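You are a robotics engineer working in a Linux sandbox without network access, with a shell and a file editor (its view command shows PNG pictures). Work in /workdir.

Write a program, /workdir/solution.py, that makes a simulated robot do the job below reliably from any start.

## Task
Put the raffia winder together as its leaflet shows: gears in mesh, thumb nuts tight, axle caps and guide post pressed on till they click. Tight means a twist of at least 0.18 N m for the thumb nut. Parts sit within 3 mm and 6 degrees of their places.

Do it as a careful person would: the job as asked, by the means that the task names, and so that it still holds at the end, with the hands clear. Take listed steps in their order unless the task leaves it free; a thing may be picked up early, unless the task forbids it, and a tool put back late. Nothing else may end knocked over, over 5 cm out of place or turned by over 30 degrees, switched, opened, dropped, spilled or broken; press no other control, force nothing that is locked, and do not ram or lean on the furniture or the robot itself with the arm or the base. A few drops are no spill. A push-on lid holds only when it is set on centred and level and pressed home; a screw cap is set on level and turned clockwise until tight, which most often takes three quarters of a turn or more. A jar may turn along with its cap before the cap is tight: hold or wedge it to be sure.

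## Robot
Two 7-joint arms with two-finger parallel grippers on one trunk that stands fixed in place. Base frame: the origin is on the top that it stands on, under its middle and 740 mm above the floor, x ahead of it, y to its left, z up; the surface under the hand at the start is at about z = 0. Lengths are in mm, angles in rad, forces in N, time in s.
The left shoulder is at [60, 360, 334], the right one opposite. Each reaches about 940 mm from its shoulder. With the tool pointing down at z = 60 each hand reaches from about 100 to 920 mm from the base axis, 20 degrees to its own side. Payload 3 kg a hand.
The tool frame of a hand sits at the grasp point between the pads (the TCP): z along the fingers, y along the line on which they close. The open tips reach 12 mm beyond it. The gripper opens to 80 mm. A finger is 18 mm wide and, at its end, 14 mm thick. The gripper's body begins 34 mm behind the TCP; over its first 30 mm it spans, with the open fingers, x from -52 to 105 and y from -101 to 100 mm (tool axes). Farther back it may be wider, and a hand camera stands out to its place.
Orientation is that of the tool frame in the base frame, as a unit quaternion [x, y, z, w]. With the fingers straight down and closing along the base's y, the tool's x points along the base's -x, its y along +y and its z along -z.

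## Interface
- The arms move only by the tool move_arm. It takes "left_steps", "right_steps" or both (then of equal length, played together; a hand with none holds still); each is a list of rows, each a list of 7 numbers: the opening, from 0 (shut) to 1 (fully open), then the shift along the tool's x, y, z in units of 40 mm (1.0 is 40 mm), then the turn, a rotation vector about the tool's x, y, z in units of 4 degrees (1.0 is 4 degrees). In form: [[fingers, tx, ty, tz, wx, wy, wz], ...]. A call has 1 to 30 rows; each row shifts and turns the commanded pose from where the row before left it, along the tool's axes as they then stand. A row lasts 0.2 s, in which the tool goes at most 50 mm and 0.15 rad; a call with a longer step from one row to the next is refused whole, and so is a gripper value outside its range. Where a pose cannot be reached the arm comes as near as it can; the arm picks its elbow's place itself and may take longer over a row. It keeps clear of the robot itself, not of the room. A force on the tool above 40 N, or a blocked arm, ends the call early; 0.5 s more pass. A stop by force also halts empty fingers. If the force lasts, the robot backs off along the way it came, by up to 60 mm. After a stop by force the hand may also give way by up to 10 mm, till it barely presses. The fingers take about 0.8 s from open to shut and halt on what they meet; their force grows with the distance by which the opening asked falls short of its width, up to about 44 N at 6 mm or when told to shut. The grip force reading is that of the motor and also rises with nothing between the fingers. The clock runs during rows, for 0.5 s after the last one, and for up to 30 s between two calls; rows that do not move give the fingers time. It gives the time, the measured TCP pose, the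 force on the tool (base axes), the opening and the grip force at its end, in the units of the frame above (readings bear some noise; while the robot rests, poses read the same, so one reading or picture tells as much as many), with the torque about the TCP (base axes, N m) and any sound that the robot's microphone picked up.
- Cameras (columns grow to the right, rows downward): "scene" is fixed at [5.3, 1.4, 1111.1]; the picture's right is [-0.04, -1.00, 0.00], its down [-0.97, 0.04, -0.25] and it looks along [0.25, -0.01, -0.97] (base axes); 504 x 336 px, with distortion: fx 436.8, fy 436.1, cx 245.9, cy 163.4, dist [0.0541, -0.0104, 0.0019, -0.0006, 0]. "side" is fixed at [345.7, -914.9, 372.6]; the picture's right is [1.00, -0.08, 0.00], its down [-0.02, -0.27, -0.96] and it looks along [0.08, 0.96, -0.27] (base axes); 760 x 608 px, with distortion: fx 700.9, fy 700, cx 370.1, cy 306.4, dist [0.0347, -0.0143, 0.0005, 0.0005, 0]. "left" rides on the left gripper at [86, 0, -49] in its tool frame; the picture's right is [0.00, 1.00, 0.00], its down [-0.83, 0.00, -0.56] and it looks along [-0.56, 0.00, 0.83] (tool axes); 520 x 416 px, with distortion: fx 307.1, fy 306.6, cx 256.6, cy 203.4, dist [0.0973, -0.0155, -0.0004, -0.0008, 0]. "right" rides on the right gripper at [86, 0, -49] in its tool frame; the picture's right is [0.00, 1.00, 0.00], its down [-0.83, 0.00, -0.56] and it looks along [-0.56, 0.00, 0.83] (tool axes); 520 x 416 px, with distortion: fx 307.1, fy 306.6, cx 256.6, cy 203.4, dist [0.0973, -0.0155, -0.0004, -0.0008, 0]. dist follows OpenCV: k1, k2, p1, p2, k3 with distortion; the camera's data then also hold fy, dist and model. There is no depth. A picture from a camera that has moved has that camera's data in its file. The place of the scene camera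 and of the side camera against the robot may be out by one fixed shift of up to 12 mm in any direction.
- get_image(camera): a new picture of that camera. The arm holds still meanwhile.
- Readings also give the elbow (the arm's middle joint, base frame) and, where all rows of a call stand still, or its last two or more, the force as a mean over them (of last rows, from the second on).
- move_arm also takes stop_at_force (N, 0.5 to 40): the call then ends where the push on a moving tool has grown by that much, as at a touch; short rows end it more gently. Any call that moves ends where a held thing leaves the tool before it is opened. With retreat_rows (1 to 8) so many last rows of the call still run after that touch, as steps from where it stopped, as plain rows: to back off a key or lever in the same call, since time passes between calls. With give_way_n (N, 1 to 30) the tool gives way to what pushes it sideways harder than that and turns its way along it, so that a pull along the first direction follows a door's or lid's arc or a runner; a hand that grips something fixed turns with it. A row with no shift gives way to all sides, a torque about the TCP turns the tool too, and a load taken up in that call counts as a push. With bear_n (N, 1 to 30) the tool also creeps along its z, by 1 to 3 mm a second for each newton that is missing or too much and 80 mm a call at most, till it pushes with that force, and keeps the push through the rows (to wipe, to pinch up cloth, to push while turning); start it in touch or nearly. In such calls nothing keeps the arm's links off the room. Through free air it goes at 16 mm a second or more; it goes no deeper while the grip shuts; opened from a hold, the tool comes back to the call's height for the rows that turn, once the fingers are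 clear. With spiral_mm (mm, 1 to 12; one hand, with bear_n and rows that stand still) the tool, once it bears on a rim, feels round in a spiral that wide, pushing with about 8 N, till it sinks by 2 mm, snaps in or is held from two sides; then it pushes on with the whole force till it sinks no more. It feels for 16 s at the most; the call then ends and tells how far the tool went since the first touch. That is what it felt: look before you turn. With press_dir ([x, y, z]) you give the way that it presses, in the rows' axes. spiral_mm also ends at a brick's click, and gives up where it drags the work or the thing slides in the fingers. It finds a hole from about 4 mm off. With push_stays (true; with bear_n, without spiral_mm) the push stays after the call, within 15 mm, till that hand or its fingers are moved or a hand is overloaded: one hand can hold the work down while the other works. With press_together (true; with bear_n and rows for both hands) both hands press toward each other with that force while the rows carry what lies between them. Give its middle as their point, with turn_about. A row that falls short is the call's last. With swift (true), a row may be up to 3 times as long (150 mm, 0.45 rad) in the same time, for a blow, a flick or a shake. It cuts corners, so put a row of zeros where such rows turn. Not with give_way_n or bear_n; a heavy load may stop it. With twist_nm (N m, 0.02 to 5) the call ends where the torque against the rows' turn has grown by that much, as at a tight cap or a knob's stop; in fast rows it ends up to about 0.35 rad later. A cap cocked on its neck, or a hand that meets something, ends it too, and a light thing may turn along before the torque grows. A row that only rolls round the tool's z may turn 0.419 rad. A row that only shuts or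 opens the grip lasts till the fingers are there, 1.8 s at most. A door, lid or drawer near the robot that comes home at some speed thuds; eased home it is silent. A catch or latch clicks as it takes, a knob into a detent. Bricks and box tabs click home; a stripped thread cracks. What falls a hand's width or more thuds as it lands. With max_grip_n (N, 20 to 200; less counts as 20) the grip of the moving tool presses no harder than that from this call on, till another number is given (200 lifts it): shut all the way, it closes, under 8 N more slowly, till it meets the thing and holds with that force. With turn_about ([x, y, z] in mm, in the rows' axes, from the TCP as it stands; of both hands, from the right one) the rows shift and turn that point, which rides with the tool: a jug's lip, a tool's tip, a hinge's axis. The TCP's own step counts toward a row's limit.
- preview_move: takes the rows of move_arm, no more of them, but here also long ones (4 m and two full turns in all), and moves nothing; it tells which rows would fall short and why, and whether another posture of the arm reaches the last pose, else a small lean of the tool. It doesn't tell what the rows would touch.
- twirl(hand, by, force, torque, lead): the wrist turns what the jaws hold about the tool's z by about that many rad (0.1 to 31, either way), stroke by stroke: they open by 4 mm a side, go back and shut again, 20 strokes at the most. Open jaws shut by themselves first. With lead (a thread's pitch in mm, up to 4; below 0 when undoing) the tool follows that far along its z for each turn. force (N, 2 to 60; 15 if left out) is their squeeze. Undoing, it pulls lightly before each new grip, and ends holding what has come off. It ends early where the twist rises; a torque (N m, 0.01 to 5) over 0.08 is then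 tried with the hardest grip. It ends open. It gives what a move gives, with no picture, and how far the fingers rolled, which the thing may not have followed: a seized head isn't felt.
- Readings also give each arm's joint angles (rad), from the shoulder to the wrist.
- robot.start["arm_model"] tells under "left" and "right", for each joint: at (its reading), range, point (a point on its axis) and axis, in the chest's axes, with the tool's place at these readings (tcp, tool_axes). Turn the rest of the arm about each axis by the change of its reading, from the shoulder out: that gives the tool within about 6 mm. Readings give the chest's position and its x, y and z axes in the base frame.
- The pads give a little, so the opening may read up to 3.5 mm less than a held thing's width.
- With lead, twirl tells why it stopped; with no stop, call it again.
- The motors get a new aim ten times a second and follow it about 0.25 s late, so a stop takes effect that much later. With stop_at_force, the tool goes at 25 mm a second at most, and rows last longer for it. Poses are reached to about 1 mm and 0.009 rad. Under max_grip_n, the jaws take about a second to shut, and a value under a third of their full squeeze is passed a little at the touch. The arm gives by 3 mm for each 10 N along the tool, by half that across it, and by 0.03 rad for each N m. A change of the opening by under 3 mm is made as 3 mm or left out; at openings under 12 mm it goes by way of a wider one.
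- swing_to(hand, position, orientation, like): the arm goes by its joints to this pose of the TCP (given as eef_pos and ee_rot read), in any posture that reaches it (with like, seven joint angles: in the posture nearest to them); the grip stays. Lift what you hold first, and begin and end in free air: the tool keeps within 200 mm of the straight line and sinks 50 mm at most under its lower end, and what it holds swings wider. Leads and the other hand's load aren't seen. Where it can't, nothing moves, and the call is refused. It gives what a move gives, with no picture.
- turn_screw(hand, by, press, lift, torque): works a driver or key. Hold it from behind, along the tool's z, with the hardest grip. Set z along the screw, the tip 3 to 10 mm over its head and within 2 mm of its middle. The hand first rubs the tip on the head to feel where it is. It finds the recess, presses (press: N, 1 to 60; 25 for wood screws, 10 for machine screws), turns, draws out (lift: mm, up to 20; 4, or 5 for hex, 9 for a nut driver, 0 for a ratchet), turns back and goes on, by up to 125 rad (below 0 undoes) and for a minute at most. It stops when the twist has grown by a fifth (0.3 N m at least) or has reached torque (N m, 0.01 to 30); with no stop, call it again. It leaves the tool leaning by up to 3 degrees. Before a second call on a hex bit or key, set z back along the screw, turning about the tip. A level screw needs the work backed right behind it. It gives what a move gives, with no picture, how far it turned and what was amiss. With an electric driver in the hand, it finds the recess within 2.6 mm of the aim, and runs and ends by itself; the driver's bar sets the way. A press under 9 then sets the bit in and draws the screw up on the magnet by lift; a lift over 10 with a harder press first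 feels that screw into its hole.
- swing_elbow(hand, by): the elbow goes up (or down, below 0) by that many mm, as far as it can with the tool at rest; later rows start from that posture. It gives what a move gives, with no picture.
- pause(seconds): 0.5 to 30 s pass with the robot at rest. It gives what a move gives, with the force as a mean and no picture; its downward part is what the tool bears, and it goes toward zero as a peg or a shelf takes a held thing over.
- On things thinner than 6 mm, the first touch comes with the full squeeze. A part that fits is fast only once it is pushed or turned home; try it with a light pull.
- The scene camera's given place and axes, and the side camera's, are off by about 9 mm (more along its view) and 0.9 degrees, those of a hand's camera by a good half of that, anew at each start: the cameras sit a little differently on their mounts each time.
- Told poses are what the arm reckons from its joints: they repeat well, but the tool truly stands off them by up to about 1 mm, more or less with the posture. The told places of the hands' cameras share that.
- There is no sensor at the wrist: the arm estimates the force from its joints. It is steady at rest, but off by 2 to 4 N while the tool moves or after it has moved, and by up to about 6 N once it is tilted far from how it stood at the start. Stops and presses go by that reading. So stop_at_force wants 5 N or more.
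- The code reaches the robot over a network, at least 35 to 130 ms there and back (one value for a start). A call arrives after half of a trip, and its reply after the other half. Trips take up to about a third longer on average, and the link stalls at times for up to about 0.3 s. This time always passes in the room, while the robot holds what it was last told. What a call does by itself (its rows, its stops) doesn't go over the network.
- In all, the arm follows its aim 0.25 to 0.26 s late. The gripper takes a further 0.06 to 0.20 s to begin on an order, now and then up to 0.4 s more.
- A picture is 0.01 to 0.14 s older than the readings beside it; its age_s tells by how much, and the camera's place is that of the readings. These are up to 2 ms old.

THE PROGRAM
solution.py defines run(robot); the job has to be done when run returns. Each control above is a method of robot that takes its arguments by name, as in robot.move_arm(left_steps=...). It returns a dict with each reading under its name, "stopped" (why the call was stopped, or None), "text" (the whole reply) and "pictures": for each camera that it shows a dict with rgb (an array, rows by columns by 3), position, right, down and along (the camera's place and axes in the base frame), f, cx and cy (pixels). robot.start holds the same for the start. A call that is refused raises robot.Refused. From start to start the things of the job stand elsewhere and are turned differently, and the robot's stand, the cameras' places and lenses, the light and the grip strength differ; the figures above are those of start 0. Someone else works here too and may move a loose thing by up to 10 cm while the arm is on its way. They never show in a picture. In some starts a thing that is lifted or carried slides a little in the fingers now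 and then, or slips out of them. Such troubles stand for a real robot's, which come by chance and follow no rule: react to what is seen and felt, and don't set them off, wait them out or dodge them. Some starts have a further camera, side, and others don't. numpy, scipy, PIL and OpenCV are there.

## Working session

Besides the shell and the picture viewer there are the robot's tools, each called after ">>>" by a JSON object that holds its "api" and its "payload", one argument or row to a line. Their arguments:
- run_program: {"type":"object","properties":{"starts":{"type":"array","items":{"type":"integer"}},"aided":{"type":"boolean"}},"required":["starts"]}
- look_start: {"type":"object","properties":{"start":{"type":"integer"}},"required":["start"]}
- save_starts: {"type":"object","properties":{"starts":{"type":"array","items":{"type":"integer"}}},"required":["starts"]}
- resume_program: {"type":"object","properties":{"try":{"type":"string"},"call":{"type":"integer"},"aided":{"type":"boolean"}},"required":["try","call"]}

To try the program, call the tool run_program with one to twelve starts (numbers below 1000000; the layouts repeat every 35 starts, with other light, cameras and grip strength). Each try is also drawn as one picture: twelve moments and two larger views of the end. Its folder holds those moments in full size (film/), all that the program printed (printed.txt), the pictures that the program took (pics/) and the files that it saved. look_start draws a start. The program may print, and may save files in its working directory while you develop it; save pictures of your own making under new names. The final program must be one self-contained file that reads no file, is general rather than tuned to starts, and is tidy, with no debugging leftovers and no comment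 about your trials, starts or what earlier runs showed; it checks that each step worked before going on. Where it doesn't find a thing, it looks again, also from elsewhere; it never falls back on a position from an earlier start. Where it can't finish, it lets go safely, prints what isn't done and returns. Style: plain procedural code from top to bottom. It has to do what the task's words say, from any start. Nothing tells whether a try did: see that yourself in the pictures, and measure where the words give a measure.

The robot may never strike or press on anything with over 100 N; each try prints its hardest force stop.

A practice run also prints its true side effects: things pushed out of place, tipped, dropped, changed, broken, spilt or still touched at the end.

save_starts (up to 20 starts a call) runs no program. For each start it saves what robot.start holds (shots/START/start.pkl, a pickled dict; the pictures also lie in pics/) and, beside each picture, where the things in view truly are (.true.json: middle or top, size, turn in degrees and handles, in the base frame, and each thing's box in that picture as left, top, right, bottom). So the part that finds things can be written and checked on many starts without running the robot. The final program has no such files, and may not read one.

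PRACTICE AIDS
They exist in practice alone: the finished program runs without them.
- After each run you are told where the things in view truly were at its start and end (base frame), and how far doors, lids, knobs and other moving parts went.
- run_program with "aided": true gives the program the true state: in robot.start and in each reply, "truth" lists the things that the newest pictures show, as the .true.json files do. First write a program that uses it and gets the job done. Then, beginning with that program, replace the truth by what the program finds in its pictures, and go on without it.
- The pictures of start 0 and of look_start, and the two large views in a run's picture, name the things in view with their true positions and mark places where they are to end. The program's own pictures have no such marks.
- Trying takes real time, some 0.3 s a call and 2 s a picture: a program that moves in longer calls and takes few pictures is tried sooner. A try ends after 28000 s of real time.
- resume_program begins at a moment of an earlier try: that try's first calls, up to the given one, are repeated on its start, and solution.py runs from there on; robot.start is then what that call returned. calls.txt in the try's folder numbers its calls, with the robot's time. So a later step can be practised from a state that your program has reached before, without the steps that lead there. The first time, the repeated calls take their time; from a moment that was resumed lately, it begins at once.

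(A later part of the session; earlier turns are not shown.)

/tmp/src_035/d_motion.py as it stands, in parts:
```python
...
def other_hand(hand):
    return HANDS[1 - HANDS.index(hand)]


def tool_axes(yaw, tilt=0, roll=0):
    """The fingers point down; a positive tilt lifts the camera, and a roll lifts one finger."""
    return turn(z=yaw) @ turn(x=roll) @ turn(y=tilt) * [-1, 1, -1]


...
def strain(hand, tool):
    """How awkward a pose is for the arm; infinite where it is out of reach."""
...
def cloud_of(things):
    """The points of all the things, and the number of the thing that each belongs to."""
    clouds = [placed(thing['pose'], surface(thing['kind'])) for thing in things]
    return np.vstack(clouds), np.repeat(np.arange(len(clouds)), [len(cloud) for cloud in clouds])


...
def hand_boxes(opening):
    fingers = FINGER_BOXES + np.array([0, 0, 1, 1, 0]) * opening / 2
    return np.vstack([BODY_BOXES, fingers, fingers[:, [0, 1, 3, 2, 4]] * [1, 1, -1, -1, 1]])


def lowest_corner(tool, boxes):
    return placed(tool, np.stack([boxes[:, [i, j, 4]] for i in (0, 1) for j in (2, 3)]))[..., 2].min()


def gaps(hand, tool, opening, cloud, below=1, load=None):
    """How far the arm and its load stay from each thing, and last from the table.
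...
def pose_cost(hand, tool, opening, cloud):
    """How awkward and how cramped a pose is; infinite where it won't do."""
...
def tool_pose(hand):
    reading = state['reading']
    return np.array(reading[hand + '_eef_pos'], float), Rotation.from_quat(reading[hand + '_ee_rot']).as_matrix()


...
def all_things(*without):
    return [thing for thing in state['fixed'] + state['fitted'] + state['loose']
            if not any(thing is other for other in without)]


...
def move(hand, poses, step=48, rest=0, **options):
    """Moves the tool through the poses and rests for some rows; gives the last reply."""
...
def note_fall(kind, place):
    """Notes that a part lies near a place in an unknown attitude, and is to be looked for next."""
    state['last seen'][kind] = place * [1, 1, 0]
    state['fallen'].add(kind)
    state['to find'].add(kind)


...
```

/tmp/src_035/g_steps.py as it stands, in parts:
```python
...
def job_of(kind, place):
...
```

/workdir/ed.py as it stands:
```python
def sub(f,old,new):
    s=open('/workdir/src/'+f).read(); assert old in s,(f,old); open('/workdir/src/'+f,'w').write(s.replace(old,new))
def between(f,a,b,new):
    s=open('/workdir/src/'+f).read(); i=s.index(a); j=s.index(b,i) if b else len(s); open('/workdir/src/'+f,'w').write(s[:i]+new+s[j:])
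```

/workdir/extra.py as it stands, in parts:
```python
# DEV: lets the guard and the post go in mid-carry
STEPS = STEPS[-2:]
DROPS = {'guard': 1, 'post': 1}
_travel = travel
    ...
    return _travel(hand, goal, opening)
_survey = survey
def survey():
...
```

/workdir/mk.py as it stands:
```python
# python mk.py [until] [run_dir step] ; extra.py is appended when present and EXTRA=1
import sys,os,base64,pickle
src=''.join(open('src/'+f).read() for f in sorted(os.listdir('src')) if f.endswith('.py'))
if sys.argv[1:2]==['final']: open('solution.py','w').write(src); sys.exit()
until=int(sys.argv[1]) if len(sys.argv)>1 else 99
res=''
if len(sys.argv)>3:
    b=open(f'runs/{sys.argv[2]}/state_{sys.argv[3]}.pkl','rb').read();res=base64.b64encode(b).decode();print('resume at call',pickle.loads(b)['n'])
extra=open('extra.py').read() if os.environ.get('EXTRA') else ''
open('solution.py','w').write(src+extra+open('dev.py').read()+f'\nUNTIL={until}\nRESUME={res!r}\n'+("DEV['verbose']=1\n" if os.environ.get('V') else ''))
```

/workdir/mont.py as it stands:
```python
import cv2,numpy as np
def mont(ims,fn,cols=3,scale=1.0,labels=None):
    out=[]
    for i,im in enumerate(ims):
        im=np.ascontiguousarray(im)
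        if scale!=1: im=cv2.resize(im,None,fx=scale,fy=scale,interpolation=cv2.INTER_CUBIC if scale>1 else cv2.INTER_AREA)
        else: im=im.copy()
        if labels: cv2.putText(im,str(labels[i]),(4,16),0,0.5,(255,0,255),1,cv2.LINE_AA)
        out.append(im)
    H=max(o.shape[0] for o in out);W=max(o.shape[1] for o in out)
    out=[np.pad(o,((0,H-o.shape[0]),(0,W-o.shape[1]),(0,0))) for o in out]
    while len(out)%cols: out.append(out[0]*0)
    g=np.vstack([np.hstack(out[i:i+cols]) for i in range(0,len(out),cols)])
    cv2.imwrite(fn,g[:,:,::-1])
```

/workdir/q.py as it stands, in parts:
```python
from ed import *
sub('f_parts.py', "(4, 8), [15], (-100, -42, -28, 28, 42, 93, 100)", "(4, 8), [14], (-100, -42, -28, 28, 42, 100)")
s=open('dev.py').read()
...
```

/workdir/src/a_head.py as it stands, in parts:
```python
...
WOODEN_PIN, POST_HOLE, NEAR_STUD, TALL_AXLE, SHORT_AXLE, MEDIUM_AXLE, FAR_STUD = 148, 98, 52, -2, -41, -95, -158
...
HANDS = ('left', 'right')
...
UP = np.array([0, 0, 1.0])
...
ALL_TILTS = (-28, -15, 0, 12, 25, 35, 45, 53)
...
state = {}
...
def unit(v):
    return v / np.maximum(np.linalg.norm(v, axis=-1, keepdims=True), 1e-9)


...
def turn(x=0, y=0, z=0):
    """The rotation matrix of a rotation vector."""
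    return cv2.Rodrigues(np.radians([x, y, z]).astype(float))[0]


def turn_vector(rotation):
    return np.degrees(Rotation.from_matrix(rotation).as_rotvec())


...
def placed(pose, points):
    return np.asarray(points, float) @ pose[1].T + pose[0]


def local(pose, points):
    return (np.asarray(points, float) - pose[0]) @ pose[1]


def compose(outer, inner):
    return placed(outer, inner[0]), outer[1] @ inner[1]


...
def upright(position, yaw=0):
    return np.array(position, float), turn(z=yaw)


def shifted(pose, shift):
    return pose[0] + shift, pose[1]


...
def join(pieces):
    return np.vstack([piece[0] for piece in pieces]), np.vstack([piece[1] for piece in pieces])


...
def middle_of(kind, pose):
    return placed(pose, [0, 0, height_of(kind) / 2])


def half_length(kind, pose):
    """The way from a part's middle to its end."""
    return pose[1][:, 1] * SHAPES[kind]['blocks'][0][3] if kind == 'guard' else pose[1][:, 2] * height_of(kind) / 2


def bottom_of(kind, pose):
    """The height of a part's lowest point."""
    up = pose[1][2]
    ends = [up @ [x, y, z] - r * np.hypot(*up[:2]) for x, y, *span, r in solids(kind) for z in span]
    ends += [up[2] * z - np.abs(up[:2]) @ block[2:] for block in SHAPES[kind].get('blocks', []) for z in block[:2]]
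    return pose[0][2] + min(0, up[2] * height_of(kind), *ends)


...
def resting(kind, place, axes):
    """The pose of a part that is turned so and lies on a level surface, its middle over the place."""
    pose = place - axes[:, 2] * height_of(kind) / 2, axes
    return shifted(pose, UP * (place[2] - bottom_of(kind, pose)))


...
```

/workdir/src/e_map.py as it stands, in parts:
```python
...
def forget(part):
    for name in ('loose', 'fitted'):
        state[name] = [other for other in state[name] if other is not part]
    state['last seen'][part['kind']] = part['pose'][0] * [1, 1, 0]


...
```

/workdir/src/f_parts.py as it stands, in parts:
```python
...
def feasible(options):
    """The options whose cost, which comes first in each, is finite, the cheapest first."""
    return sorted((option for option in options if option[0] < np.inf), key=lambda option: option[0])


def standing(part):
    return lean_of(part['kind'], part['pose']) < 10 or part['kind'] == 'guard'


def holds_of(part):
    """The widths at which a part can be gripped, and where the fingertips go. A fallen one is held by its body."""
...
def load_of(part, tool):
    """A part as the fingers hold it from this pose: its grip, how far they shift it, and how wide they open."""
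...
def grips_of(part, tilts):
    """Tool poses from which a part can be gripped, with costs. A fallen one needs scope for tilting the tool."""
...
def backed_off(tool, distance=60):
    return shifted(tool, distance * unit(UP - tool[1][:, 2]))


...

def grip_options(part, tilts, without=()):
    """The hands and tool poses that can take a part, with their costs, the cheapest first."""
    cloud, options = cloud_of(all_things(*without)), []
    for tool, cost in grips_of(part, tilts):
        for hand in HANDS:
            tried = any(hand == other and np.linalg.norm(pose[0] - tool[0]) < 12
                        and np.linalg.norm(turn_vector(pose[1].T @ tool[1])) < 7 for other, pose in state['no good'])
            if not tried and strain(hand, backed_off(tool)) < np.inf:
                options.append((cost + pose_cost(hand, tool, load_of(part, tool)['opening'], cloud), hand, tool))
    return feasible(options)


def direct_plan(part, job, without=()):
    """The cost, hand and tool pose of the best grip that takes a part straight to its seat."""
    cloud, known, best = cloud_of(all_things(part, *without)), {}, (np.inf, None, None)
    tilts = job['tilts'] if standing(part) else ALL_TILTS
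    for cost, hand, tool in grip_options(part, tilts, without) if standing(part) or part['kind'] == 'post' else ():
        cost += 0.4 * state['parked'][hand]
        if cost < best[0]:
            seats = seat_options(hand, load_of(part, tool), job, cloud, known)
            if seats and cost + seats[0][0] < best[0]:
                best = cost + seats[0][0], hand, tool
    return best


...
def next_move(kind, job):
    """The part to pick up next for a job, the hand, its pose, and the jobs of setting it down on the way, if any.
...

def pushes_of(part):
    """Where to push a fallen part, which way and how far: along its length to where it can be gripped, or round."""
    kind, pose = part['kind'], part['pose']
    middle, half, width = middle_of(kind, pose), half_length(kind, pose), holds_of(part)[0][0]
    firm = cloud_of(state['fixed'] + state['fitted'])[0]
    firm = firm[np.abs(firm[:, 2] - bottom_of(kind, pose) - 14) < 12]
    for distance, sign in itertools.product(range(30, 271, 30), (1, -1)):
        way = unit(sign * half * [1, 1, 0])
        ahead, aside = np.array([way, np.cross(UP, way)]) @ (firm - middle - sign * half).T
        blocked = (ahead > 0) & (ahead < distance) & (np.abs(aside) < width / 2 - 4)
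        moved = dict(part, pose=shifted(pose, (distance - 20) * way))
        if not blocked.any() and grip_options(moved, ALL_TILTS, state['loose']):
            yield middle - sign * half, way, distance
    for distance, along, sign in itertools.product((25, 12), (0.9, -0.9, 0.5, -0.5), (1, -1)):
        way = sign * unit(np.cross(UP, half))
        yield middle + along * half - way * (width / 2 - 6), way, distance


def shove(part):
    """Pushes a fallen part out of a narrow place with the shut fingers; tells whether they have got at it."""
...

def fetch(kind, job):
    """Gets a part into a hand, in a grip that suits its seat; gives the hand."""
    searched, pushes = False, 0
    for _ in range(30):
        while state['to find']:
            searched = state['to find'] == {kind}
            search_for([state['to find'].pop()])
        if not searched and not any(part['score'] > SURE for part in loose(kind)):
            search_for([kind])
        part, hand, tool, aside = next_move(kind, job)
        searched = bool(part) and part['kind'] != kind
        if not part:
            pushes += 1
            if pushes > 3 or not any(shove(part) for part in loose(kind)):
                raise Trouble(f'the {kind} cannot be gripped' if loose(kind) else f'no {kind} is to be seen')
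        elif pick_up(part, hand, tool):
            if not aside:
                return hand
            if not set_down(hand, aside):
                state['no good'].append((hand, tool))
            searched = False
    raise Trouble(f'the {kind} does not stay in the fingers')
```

```bash
cd /workdir; export OMP_NUM_THREADS=1 OPENBLAS_NUM_THREADS=1 PYTHONPATH=.:$PYTHONPATH; cat > pm.py <<'EOF'
from tv import *
import sys
run=sys.argv[1]
st=pickle.load(open(f'runs/{run}/state_18.pkl','rb'));state.update(st);K=state['kit']['right']
state['no good']=[];state['fallen'].add('post')
job=job_of('post',POST_HOLE)
def plan_shove(part):
    got=[]
    def fake_travel(hand,goal,opening=None): got.append((hand,goal)); raise KeyboardInterrupt
    global travel,park,pushes_of
    t,p,po=travel,park,pushes_of; travel=fake_travel; park=lambda *a:None
    last=[]
    def po2(part):
        for x in po(part): last[:]=x; yield x
    pushes_of=po2
    try: shove(part)
    except KeyboardInterrupt: pass
    travel,park,pushes_of=t,p,po
    return last if got else None
for x,yaws in ((51.5,(88,-88)),(66,(80,100,-80,-100)),(78,(90,-90)),(99,(90,-90)),(85,(45,135,-45,-135)),(92,(0,180)),(150,(90,-90))):
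  for yaw in yaws:
    row=[]
    for y in (20,70,120,170):
        pose=compose(K,resting('post',np.array([x,y,0.]),turn(z=yaw)@turn(y=87.2)))
        ax=placed(pose,np.outer(np.linspace(3,90,20),UP)); c=cloud_of(state['fixed'])[0]; c=c[(c[:,2]>8)&(c[:,2]<22)]
        if cdist(ax[:,:2],c[:,:2]).min()<6: row.append('   --      '); continue
        part=dict(kind='post',pose=pose,score=1); state['loose']=[part]
        p,hand,tool,aside=next_move('post',job)
        if p: row.append('aside      ' if aside else 'direct     ')
        else:
            r=plan_shove(part)
            row.append('NONE       ' if not r else '%4.0f,%4.0f  '%tuple((r[1]@K[1]*r[2])[:2]))
    print(x,yaw,'\t',' | '.join(row),flush=True)
EOF
time python pm.py 036_start40
```

```text
Traceback (most recent call last):
  File "/workdir/pm.py", line 31, in <module>
    r=plan_shove(part)
  File "/workdir/pm.py", line 16, in plan_shove
    try: shove(part)
         ~~~~~^^^^^^
  File "<string>", line 1624, in shove
  File "<string>", line 1096, in park
  File "<string>", line 1013, in tool_pose
KeyError: 'reading'

real	0m10.569s
user	0m10.135s
sys	0m0.107s
```

```bash
cd /workdir; export OMP_NUM_THREADS=1 OPENBLAS_NUM_THREADS=1 PYTHONPATH=.:$PYTHONPATH; python - <<'EOF'
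s=open('pm.py').read()
s=s.replace("import sys\n","import sys,tv\n").replace("    global travel,park,pushes_of\n","").replace("travel=fake_travel; park=lambda *a:None","tv.travel=fake_travel; tv.park=lambda *a:None").replace("    pushes_of=po2","    tv.pushes_of=po2").replace("    travel,park,pushes_of=t,p,po","    tv.travel,tv.park,tv.pushes_of=t,p,po")
open('pm.py','w').write(s)
EOF
time python pm.py 036_start40
```

```text
51.5 88 	  -12,   0   |  -12,   0   |  -12,   0   |   25,  -1  
51.5 -88 	  -12,  -0   |  -12,  -0   |  -12,  -0   |   25,   1  
66 80 	  -25,   4   |  -25,   4   |  -25,   4   |   12,  -2  
66 100 	  -12,  -2   |  -12,  -2   |  -16,  89   |   -5,  30  
66 -80 	  -12,  -2   |  -25,  -4   |  -16,  89   |  -10,  59  
66 -100 	  -25,   4   |  -25,   4   |  -25,   4   |  -12,   2  
78 90 	 direct      | aside       | aside       |    --      
78 -90 	   -0,  90   | aside       | aside       |    --      
99 90 	 direct      |    --       |    --       |    --      
99 -90 	   25,   0   |    --       |    --       |    --      
85 45 	 aside       |    --       | aside       |    --      
85 135 	   -8,  -8   |   18,  18   |    --       |    --      
85 -45 	 aside       | aside       |    --       |    --      
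85 -135 	 aside       |    --       | aside       |    --      
Still running in the background as job /tmp/bash_jobs.1000/a4b50915a28a (pid 12494).
```

```bash
cd /workdir; export OMP_NUM_THREADS=1 OPENBLAS_NUM_THREADS=1 PYTHONPATH=.:$PYTHONPATH; kill -- -$(cat /tmp/bash_jobs.1000/a4b50915a28a/pid); cp -r src /tmp/src_037; cat > /tmp/e3.py <<'EOF'
from ed import *
between('f_parts.py','def pushes_of(part):','def fetch(kind, job):','''def blocked(part, points, shift):
    """Whether firm things are in the way of these points of a fallen part."""
    firm = cloud_of(state['fixed'] + state['fitted'])[0]
    firm = firm[np.abs(firm[:, 2] - bottom_of(part['kind'], part['pose']) - 14) < 12]
    room = [cdist((points + share * shift)[:, :2], firm[:, :2]).min() for share in np.linspace(0, 1, 40)]
    return min(room) < min(holds_of(part)[0][0] / 2 - 4, room[0] - 2)


def pushes_of(part):
    """Where to push a fallen part, which way and how far: along its length to where it can be gripped, or round."""
    kind, pose = part['kind'], part['pose']
    middle, half, width = middle_of(kind, pose), half_length(kind, pose), holds_of(part)[0][0]
    own, along_base = unit(half * [1, 1, 0]), state['kit']['right'][1][:, 1]
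    ways = [own] + [along_base * np.sign(own @ along_base)] * bool(abs(own @ along_base) > 0.96)
    for distance, sign, way in itertools.product(range(30, 271, 30), (1, -1), ways):
        shift = sign * (distance - 20) * way
        if not blocked(part, middle + np.outer([-1, 0, 1], half), shift) and grip_options(
                dict(part, pose=shifted(pose, shift)), ALL_TILTS, state['loose']):
            for aside in (0, 6, -6):
                yield middle - sign * half + aside * np.cross(UP, way), sign * way, distance
    for distance, along, sign in itertools.product((25, 12), (0.9, -0.9, 0.5, -0.5), (1, -1)):
        way, point = sign * np.cross(UP, own), middle + along * half
        if not blocked(part, point[None], (distance - 6) * way):
            yield point - way * (width / 2 - 6), way, distance


def shove(part):
    """Pushes a fallen part out of a narrow place with the shut fingers; tells whether they have got at it."""
    cloud = cloud_of(all_things(part))
    for point, way, distance in pushes_of(part) if part['kind'] == 'guard' or not standing(part) else ():
        heading, options = np.degrees(np.arctan2(way[1], way[0])), []
        if tried('push', upright(point, heading)):
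            continue
        for hand, yaw, tilt in itertools.product(HANDS, range(0, 360, 90), (0, -15, 25, 45)):
            start = point - 24 * way, tool_axes(heading + yaw, tilt)
            start = shifted(start, UP * (point[2] - 1.2 - lowest_corner(start, hand_boxes(0)[-5:])))
            poses = [shifted(start, along * way) for along in np.linspace(0, distance + 12, 12)]
            options.append((sum(pose_cost(hand, tool, 0, cloud) for tool in poses) + abs(tilt), hand, poses))
        for _, hand, poses in feasible(options)[:2]:
            park(other_hand(hand), point)
            if travel(hand, backed_off(poses[0]), 0):
                if not move(hand, poses[:1], step=5, rest=1, stop_at_force=10)['stopped']:
                    move(hand, poses[-1:], step=5, stop_at_force=12)
                state['no good'].append(('push', upright(point, heading)))
                forget(part)
                note_fall(part['kind'], part['pose'][0] + tool_pose(hand)[0] - poses[0][0])
                move(hand, [backed_off(tool_pose(hand))], step=20)
                return True
    return False


''')
between('f_parts.py','def grip_options(part, tilts, without=()):','def direct_plan(','''def tried(means, pose):
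    """Whether a hand's grip, or a push, has been tried before from about this pose."""
    return any(means == other and np.linalg.norm(pose[0] - before[0]) < 12
               and np.linalg.norm(turn_vector(before[1].T @ pose[1])) < 7 for other, before in state['no good'])


def grip_options(part, tilts, without=()):
    """The hands and tool poses that can take a part, with their costs, the cheapest first."""
    cloud, options = cloud_of(all_things(*without)), []
    for (tool, cost), hand in itertools.product(grips_of(part, tilts), HANDS):
        if not tried(hand, tool) and strain(hand, backed_off(tool)) < np.inf:
            options.append((cost + pose_cost(hand, tool, load_of(part, tool)['opening'], cloud), hand, tool))
    return feasible(options)


''')
sub('f_parts.py',"if pushes > 3 or","if pushes > 6 or")
EOF
python /tmp/e3.py; python - <<'EOF'
s=open('pm.py').read()
s=s.replace("""        p,hand,tool,aside=next_move('post',job)
        if p: row.append('aside      ' if aside else 'direct     ')
""","""        if grip_options(part,ALL_TILTS): row.append('grip       ')
""")
open('pm.py','w').write(s)
EOF
time timeout 500 python pm.py 036_start40
```

```text
51.5 88 	 NONE        | NONE        |    3,  90   |    2,  60  
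51.5 -88 	 NONE        |    9,-270   |   -3,  90   |   -2,  60  
66 80 	   -0,-240   |   -0,-270   |    0,  90   |    0,  60  
66 100 	    0, 180   |    0, 150   |  -16,  89   |   -5,  30  
66 -80 	   -0,-210   |    0, 150   |  -16,  89   |   10, -59  
66 -100 	   -0,-210   |   -0,-270   |    0, 120   |   10,  59  
78 90 	 grip        | grip        | grip        |    --      
78 -90 	   -0,  90   | grip        | grip        |    --      
99 90 	 grip        |    --       |    --       |    --      
99 -90 	 NONE        |    --       |    --       |    --      
85 45 	 grip        |    --       | grip        |    --      
85 135 	   -8,  -8   |    8,   8   |    --       |    --      
85 -45 	 grip        | grip        |    --       |    --      
85 -135 	 grip        |    --       | grip        |    --      
92 0 	 grip        |    --       | grip        |    --      
92 180 	 grip        |    --       | grip        |    --      
150 90 	    0, 180   |    0, 150   |    0,  90   |    0,  30  
150 -90 	   -0, 180   |   -0, 120   |   -0,  90   | grip       
real	3m53.007s
user	3m50.906s
sys	0m0.082s
```

```bash
cd /workdir; export OMP_NUM_THREADS=1 OPENBLAS_NUM_THREADS=1 PYTHONPATH=.:$PYTHONPATH; cat > /tmp/pm2.py <<'EOF'
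from tv import *
st=pickle.load(open(f'runs/036_start40/state_18.pkl','rb'));state.update(st);K=state['kit']['right']
state['no good']=[];state['fallen'].add('post')
for x,y,yaw in ((51.5,70,88),(99,20,-90)):
    part=dict(kind='post',pose=compose(K,resting('post',np.array([x,y,0.]),turn(z=yaw)@turn(y=87.2))),score=1); state['loose']=[part]
    things=all_things(part);cloud=cloud_of(things);names=[t['kind'] for t in things]+['table']
    P=list(pushes_of(part));print(len(P))
    for point,way,distance in P[:3]:
        print(local(K,point),way@K[1],distance);heading=np.degrees(np.arctan2(way[1],way[0]))
        for yaw,tilt in itertools.product((90,270),(0,-15,25,45)):
            start = point - 24 * way, tool_axes(heading + yaw, tilt)
            start = shifted(start, UP * (point[2] - 1.2 - lowest_corner(start, hand_boxes(0)[-5:])))
            poses = [shifted(start, along * way) for along in np.linspace(0, distance + 12, 12)]
            g=np.min([gaps('right',t,0,cloud) for t in poses],0)
            print('  ',yaw,tilt,[(names[i],round(g[i],1)) for i in np.where(g<2)[0]],[round(max(strain(h,t) for t in poses),1) for h in HANDS])
EOF
python /tmp/pm2.py | sed 's/np.float64//g'
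```

```text
41
[49.87 23.33  7.12] [0.03 1.   0.  ] 150
   90 0 [('base', (0.0)), ('small gear', (0.0)), ('nut', (0.0)), ('wheel', (0.0)), ('reel', (0.0)), ('core', (0.0)), ('flange', (0.0)), ('cap', (0.0)), ('spool', (0.0))] [(0.4), (0.5)]
   90 -15 [('base', (0.0)), ('wheel', (0.6)), ('reel', (0.0)), ('core', (0.0)), ('flange', (0.0))] [(0.5), (0.7)]
   90 25 [('base', (0.0)), ('small gear', (0.0)), ('large gear', (0.0)), ('pillar', (0.0)), ('guard', (0.0)), ('nut', (0.0)), ('wheel', (0.0)), ('reel', (0.0)), ('core', (0.0)), ('flange', (0.0)), ('cap', (0.0)), ('cap', (0.0)), ('spool', (0.0))] [inf, inf]
   90 45 [('base', (0.0)), ('bush', (0.4)), ('small gear', (0.0)), ('middle gear', (0.0)), ('large gear', (0.0)), ('pillar', (0.0)), ('guard', (0.0)), ('nut', (0.0)), ('wheel', (0.0)), ('reel', (0.0)), ('core', (0.0)), ('flange', (0.0)), ('cap', (0.0)), ('cap', (0.0)), ('spool', (0.0))] [inf, inf]
   270 0 [('base', (0.0)), ('wheel', (0.0)), ('reel', (0.0)), ('core', (0.0)), ('flange', (0.0)), ('cap', (0.0)), ('spool', (0.0))] [(0.1), (0.3)]
   270 -15 [('base', (0.0)), ('guard', (0.0)), ('wheel', (0.0)), ('reel', (0.0)), ('core', (0.0)), ('flange', (0.0)), ('cap', (0.0)), ('cap', (0.0)), ('spool', (0.0))] [inf, (1.9)]
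   270 25 [('base', (0.0)), ('reel', (0.0)), ('core', (0.0)), ('flange', (0.0)), ('cap', (0.0))] [(0.4), (0.8)]
   270 45 [('base', (0.0)), ('leaflet', (-6.2)), ('flange', (0.0)), ('cap', (0.0))] [(0.8), (1.4)]
[43.87 23.54  7.12] [0.03 1.   0.  ] 150
   90 0 [('base', (0.0)), ('small gear', (0.0)), ('guard', (0.0)), ('nut', (0.0)), ('wheel', (0.0)), ('reel', (0.0)), ('core', (0.0)), ('flange', (0.0)), ('cap', (0.0)), ('spool', (0.0))] [(0.4), (0.5)]
   90 -15 [('base', (0.0)), ('wheel', (0.0)), ('reel', (0.0)), ('core', (0.0)), ('flange', (0.0))] [(0.5), (0.7)]
   90 25 [('base', (0.0)), ('small gear', (0.0)), ('middle gear', (0.0)), ('large gear', (0.0)), ('pillar', (0.1)), ('guard', (0.0)), ('nut', (0.0)), ('wheel', (0.0)), ('reel', (0.0)), ('core', (0.0)), ('flange', (0.0)), ('cap', (0.0)), ('cap', (0.0)), ('spool', (0.0))] [inf, inf]
   90 45 [('base', (0.0)), ('small gear', (0.0)), ('middle gear', (0.0)), ('large gear', (0.0)), ('pillar', (0.0)), ('guard', (0.0)), ('nut', (0.0)), ('wheel', (0.0)), ('reel', (0.0)), ('core', (0.0)), ('flange', (0.0)), ('cap', (0.0)), ('cap', (0.0)), ('spool', (0.0))] [inf, inf]
   270 0 [('base', (0.0)), ('guard', (0.0)), ('wheel', (0.0)), ('reel', (0.0)), ('core', (0.0)), ('flange', (0.0)), ('cap', (0.0)), ('spool', (0.9))] [(0.1), (0.3)]
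   270 -15 [('base', (0.0)), ('small gear', (0.0)), ('large gear', (0.0)), ('guard', (0.0)), ('nut', (0.0)), ('wheel', (0.0)), ('reel', (0.0)), ('core', (0.0)), ('flange', (0.0)), ('cap', (0.0)), ('cap', (0.0)), ('spool', (0.0))] [inf, (2.0)]
   270 25 [('base', (0.0)), ('wheel', (1.3)), ('reel', (0.0)), ('core', (0.0)), ('flange', (0.0)), ('cap', (0.0))] [(0.4), (0.8)]
   270 45 [('base', (0.0)), ('stand', (0.7)), ('leaflet', (-0.9)), ('core', (1.3)), ('flange', (0.0)), ('cap', (0.0))] [(0.8), (1.4)]
[55.87 23.12  7.12] [0.03 1.   0.  ] 150
   90 0 [('base', (0.0)), ('small gear', (0.0)), ('nut', (0.0)), ('wheel', (0.0)), ('reel', (0.0)), ('core', (0.0)), ('flange', (0.0)), ('cap', (0.0)), ('spool', (0.0))] [(0.4), (0.5)]
   90 -15 [('core', (0.0)), ('flange', (0.0))] [(0.5), (0.8)]
   90 25 [('base', (0.0)), ('small gear', (0.0)), ('large gear', (0.0)), ('pillar', (0.0)), ('guard', (0.0)), ('nut', (0.0)), ('wheel', (0.0)), ('reel', (0.0)), ('core', (0.0)), ('flange', (0.0)), ('cap', (0.0)), ('cap', (0.0)), ('spool', (0.0))] [inf, inf]
   90 45 [('base', (0.0)), ('bush', (0.0)), ('small gear', (0.0)), ('middle gear', (0.0)), ('large gear', (0.0)), ('pillar', (0.0)), ('guard', (0.0)), ('nut', (0.0)), ('wheel', (0.0)), ('reel', (0.0)), ('core', (0.0)), ('flange', (0.0)), ('cap', (0.0)), ('cap', (0.0)), ('spool', (0.0))] [inf, inf]
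   270 0 [('base', (0.0)), ('wheel', (0.0)), ('reel', (0.0)), ('core', (0.0)), ('flange', (0.0)), ('cap', (0.0)), ('spool', (0.0))] [(0.1), (0.3)]
   270 -15 [('base', (0.0)), ('guard', (0.0)), ('wheel', (0.0)), ('reel', (0.0)), ('core', (0.0)), ('flange', (0.0)), ('cap', (0.0)), ('spool', (0.0))] [inf, (1.8)]
   270 25 [('base', (0.0)), ('reel', (0.0)), ('core', (0.0)), ('flange', (0.0)), ('cap', (0.0))] [(0.4), (0.8)]
   270 45 [('base', (0.0)), ('leaflet', (-11.6)), ('flange', (0.0)), ('cap', (1.3))] [(0.8), (1.5)]
8
[104.   -22.02  11.46] [-1. -0.  0.] 25
   90 0 [('base', (0.0)), ('leaflet', (0.0)), ('small gear', (0.0)), ('reel', (0.0)), ('core', (0.0)), ('flange', (0.0)), ('cap', (0.0))] [(0.3), inf]
   90 -15 [('base', (0.0)), ('leaflet', (0.0)), ('small gear', (0.0)), ('guard', (0.1)), ('reel', (0.0)), ('core', (0.0)), ('flange', (0.0)), ('cap', (0.0))] [(0.6), inf]
   90 25 [('leaflet', (0.0)), ('guard', (0.0)), ('wheel', (0.0)), ('reel', (0.0)), ('core', (0.4))] [(0.7), inf]
   90 45 [('base', (0.0)), ('leaflet', (0.0)), ('middle gear', (0.0)), ('large gear', (0.0)), ('guard', (0.0)), ('wheel', (0.0)), ('cap', (0.0))] [(1.5), inf]
   270 0 [('base', (0.0)), ('leaflet', (0.0)), ('small gear', (0.0)), ('reel', (0.0)), ('core', (0.0)), ('flange', (0.0)), ('cap', (0.0))] [inf, (0.1)]
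   270 -15 [('leaflet', (0.0)), ('small gear', (1.0)), ('guard', (0.0)), ('reel', (0.0)), ('core', (0.0)), ('flange', (0.0))] [inf, (1.1)]
   270 25 [('base', (0.0)), ('leaflet', (0.0)), ('small gear', (0.0)), ('guard', (0.0)), ('reel', (0.0)), ('core', (0.0)), ('flange', (0.0)), ('cap', (0.0))] [inf, (0.5)]
   270 45 [('base', (0.0)), ('leaflet', (0.0)), ('small gear', (0.0)), ('guard', (0.0)), ('nut', (0.0)), ('reel', (0.0)), ('core', (0.0)), ('flange', (1.3))] [inf, (0.8)]
[104.    62.02   7.35] [-1. -0.  0.] 25
   90 0 [('base', (0.0)), ('leaflet', (0.0)), ('guard', (0.0)), ('nut', (0.0))] [(0.1), inf]
   90 -15 [('base', (0.0)), ('leaflet', (0.0)), ('guard', (1.2)), ('nut', (0.0))] [(1.0), inf]
   90 25 [('base', (0.0)), ('leaflet', (0.0)), ('rest', (1.4)), ('guard', (0.0)), ('nut', (0.0)), ('reel', (0.0)), ('core', (0.0)), ('flange', (0.0)), ('cap', (0.0))] [(0.5), inf]
   90 45 [('base', (0.0)), ('leaflet', (0.0)), ('small gear', (0.0)), ('guard', (0.0)), ('nut', (0.0)), ('wheel', (0.0)), ('reel', (0.0)), ('core', (0.0)), ('flange', (0.0)), ('cap', (0.0))] [(0.9), inf]
   270 0 [('base', (0.0)), ('leaflet', (0.0)), ('guard', (0.0)), ('nut', (0.0))] [inf, (0.2)]
   270 -15 [('base', (0.0)), ('leaflet', (0.0)), ('rest', (1.4)), ('guard', (0.0)), ('nut', (0.0)), ('reel', (0.3)), ('core', (0.0)), ('flange', (0.0)), ('cap', (0.0))] [inf, (0.8)]
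   270 25 [('leaflet', (0.0)), ('nut', (0.0))] [inf, (0.6)]
   270 45 [('base', (0.0)), ('leaflet', (0.0)), ('spool', (0.0))] [inf, (1.2)]
[104.    -3.35  10.55] [-1. -0.  0.] 25
   90 0 [('base', (0.0)), ('leaflet', (0.0)), ('small gear', (0.0)), ('reel', (0.0)), ('core', (0.0)), ('flange', (0.0)), ('cap', (0.0))] [(0.2), inf]
   90 -15 [('base', (0.0)), ('leaflet', (0.0)), ('small gear', (0.0)), ('guard', (0.0)), ('reel', (0.0)), ('core', (0.0)), ('flange', (0.0)), ('cap', (0.0))] [(0.7), inf]
   90 25 [('base', (0.0)), ('leaflet', (0.0)), ('small gear', (0.0)), ('middle gear', (1.4)), ('guard', (0.0)), ('reel', (0.0)), ('core', (0.0)), ('flange', (0.0))] [(0.7), inf]
   90 45 [('base', (0.0)), ('leaflet', (0.0)), ('middle gear', (0.0)), ('guard', (0.0)), ('wheel', (0.0)), ('reel', (0.0)), ('core', (0.3)), ('cap', (0.0))] [(1.3), inf]
   270 0 [('base', (0.0)), ('leaflet', (0.0)), ('small gear', (0.0)), ('reel', (0.0)), ('core', (0.0)), ('flange', (0.0)), ('cap', (0.0))] [inf, (0.1)]
   270 -15 [('base', (0.0)), ('leaflet', (0.0)), ('small gear', (0.0)), ('guard', (0.0)), ('reel', (0.0)), ('core', (0.0)), ('flange', (0.0)), ('cap', (0.0))] [inf, (1.0)]
   270 25 [('base', (0.0)), ('leaflet', (0.0)), ('small gear', (0.0)), ('guard', (0.0)), ('nut', (0.3)), ('reel', (0.0)), ('core', (0.0)), ('flange', (0.0))] [inf, (0.5)]
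   270 45 [('base', (0.0)), ('leaflet', (0.0)), ('small gear', (1.7)), ('pillar', (0.0)), ('guard', (0.0)), ('nut', (0.0)), ('reel', (0.0)), ('core', (0.0))] [inf, (0.8)]
```

```bash
cd /workdir; export OMP_NUM_THREADS=1 OPENBLAS_NUM_THREADS=1 PYTHONPATH=.:$PYTHONPATH; python - <<'EOF'
from ed import *
sub('f_parts.py',"range(0, 360, 90), (0, -15, 25, 45)):","range(0, 360, 90), (0, -14, -22, 25, 45)):")
sub('f_parts.py',"""            options.append((sum(pose_cost(hand, tool, 0, cloud) for tool in poses) + abs(tilt), hand, poses))
""","""            if pose_cost(hand, start, 0, cloud) < np.inf:
                options.append((sum(pose_cost(hand, tool, 0, cloud) for tool in poses) + abs(tilt), hand, poses))
""")
s=open('pm.py').read()
import re
s=re.sub(r"for x,yaws in .*","for x,yaws in ((51.5,(88,-88)),(99,(-90,))):",s).replace("(20,70,120,170)","(-30,20,50,70,95)")
open('pm.py','w').write(s)
EOF
time timeout 500 python pm.py 036_start40
```

```text
51.5 88 	   -0,-180   |    7, 210   |    6, 180   |    5, 150   |    4, 120  
51.5 -88 	    5,-150   |    7,-210   |    0, 180   |    0, 150   |    0, 150  
99 -90 	    --       | NONE        |    --       |    --       |    --      
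real	0m33.540s
user	0m33.425s
sys	0m0.047s
```

```bash
cd /workdir; export OMP_NUM_THREADS=1 OPENBLAS_NUM_THREADS=1 PYTHONPATH=.:$PYTHONPATH; python - <<'EOF'
s=open('extra_post.py').read()
s=s.replace("STEPS = STEPS[-2:]","STEPS = STEPS[6:9] + STEPS[-2:]").replace("DROPS = {'guard': 1, 'post': 1}","DROPS = {'post': 1}")
i=s.index("_survey = survey")
s=s[:i]+'''_job_of = job_of
def job_of(kind, place):
    K = state['kit']['right']
    if kind == 'post':
        for k, y, z in (('nut', 52, 52), ('nut', -158, 52), ('wheel', -95, 54), ('reel', -2, 54), ('core', -2, 59), ('flange', -2, 107), ('cap', -2, 126)):
            state['fixed'].append(dict(kind=k, pose=compose(K, upright([0, y, z], -90 * (k == 'wheel')))))
    return _job_of(kind, place)
'''
open('extra_post2.py','w').write(s); open('extra.py','w').write(s)
EOF
EXTRA=1 python mk.py; python -c "import solution"
```

```text
(no output)
```

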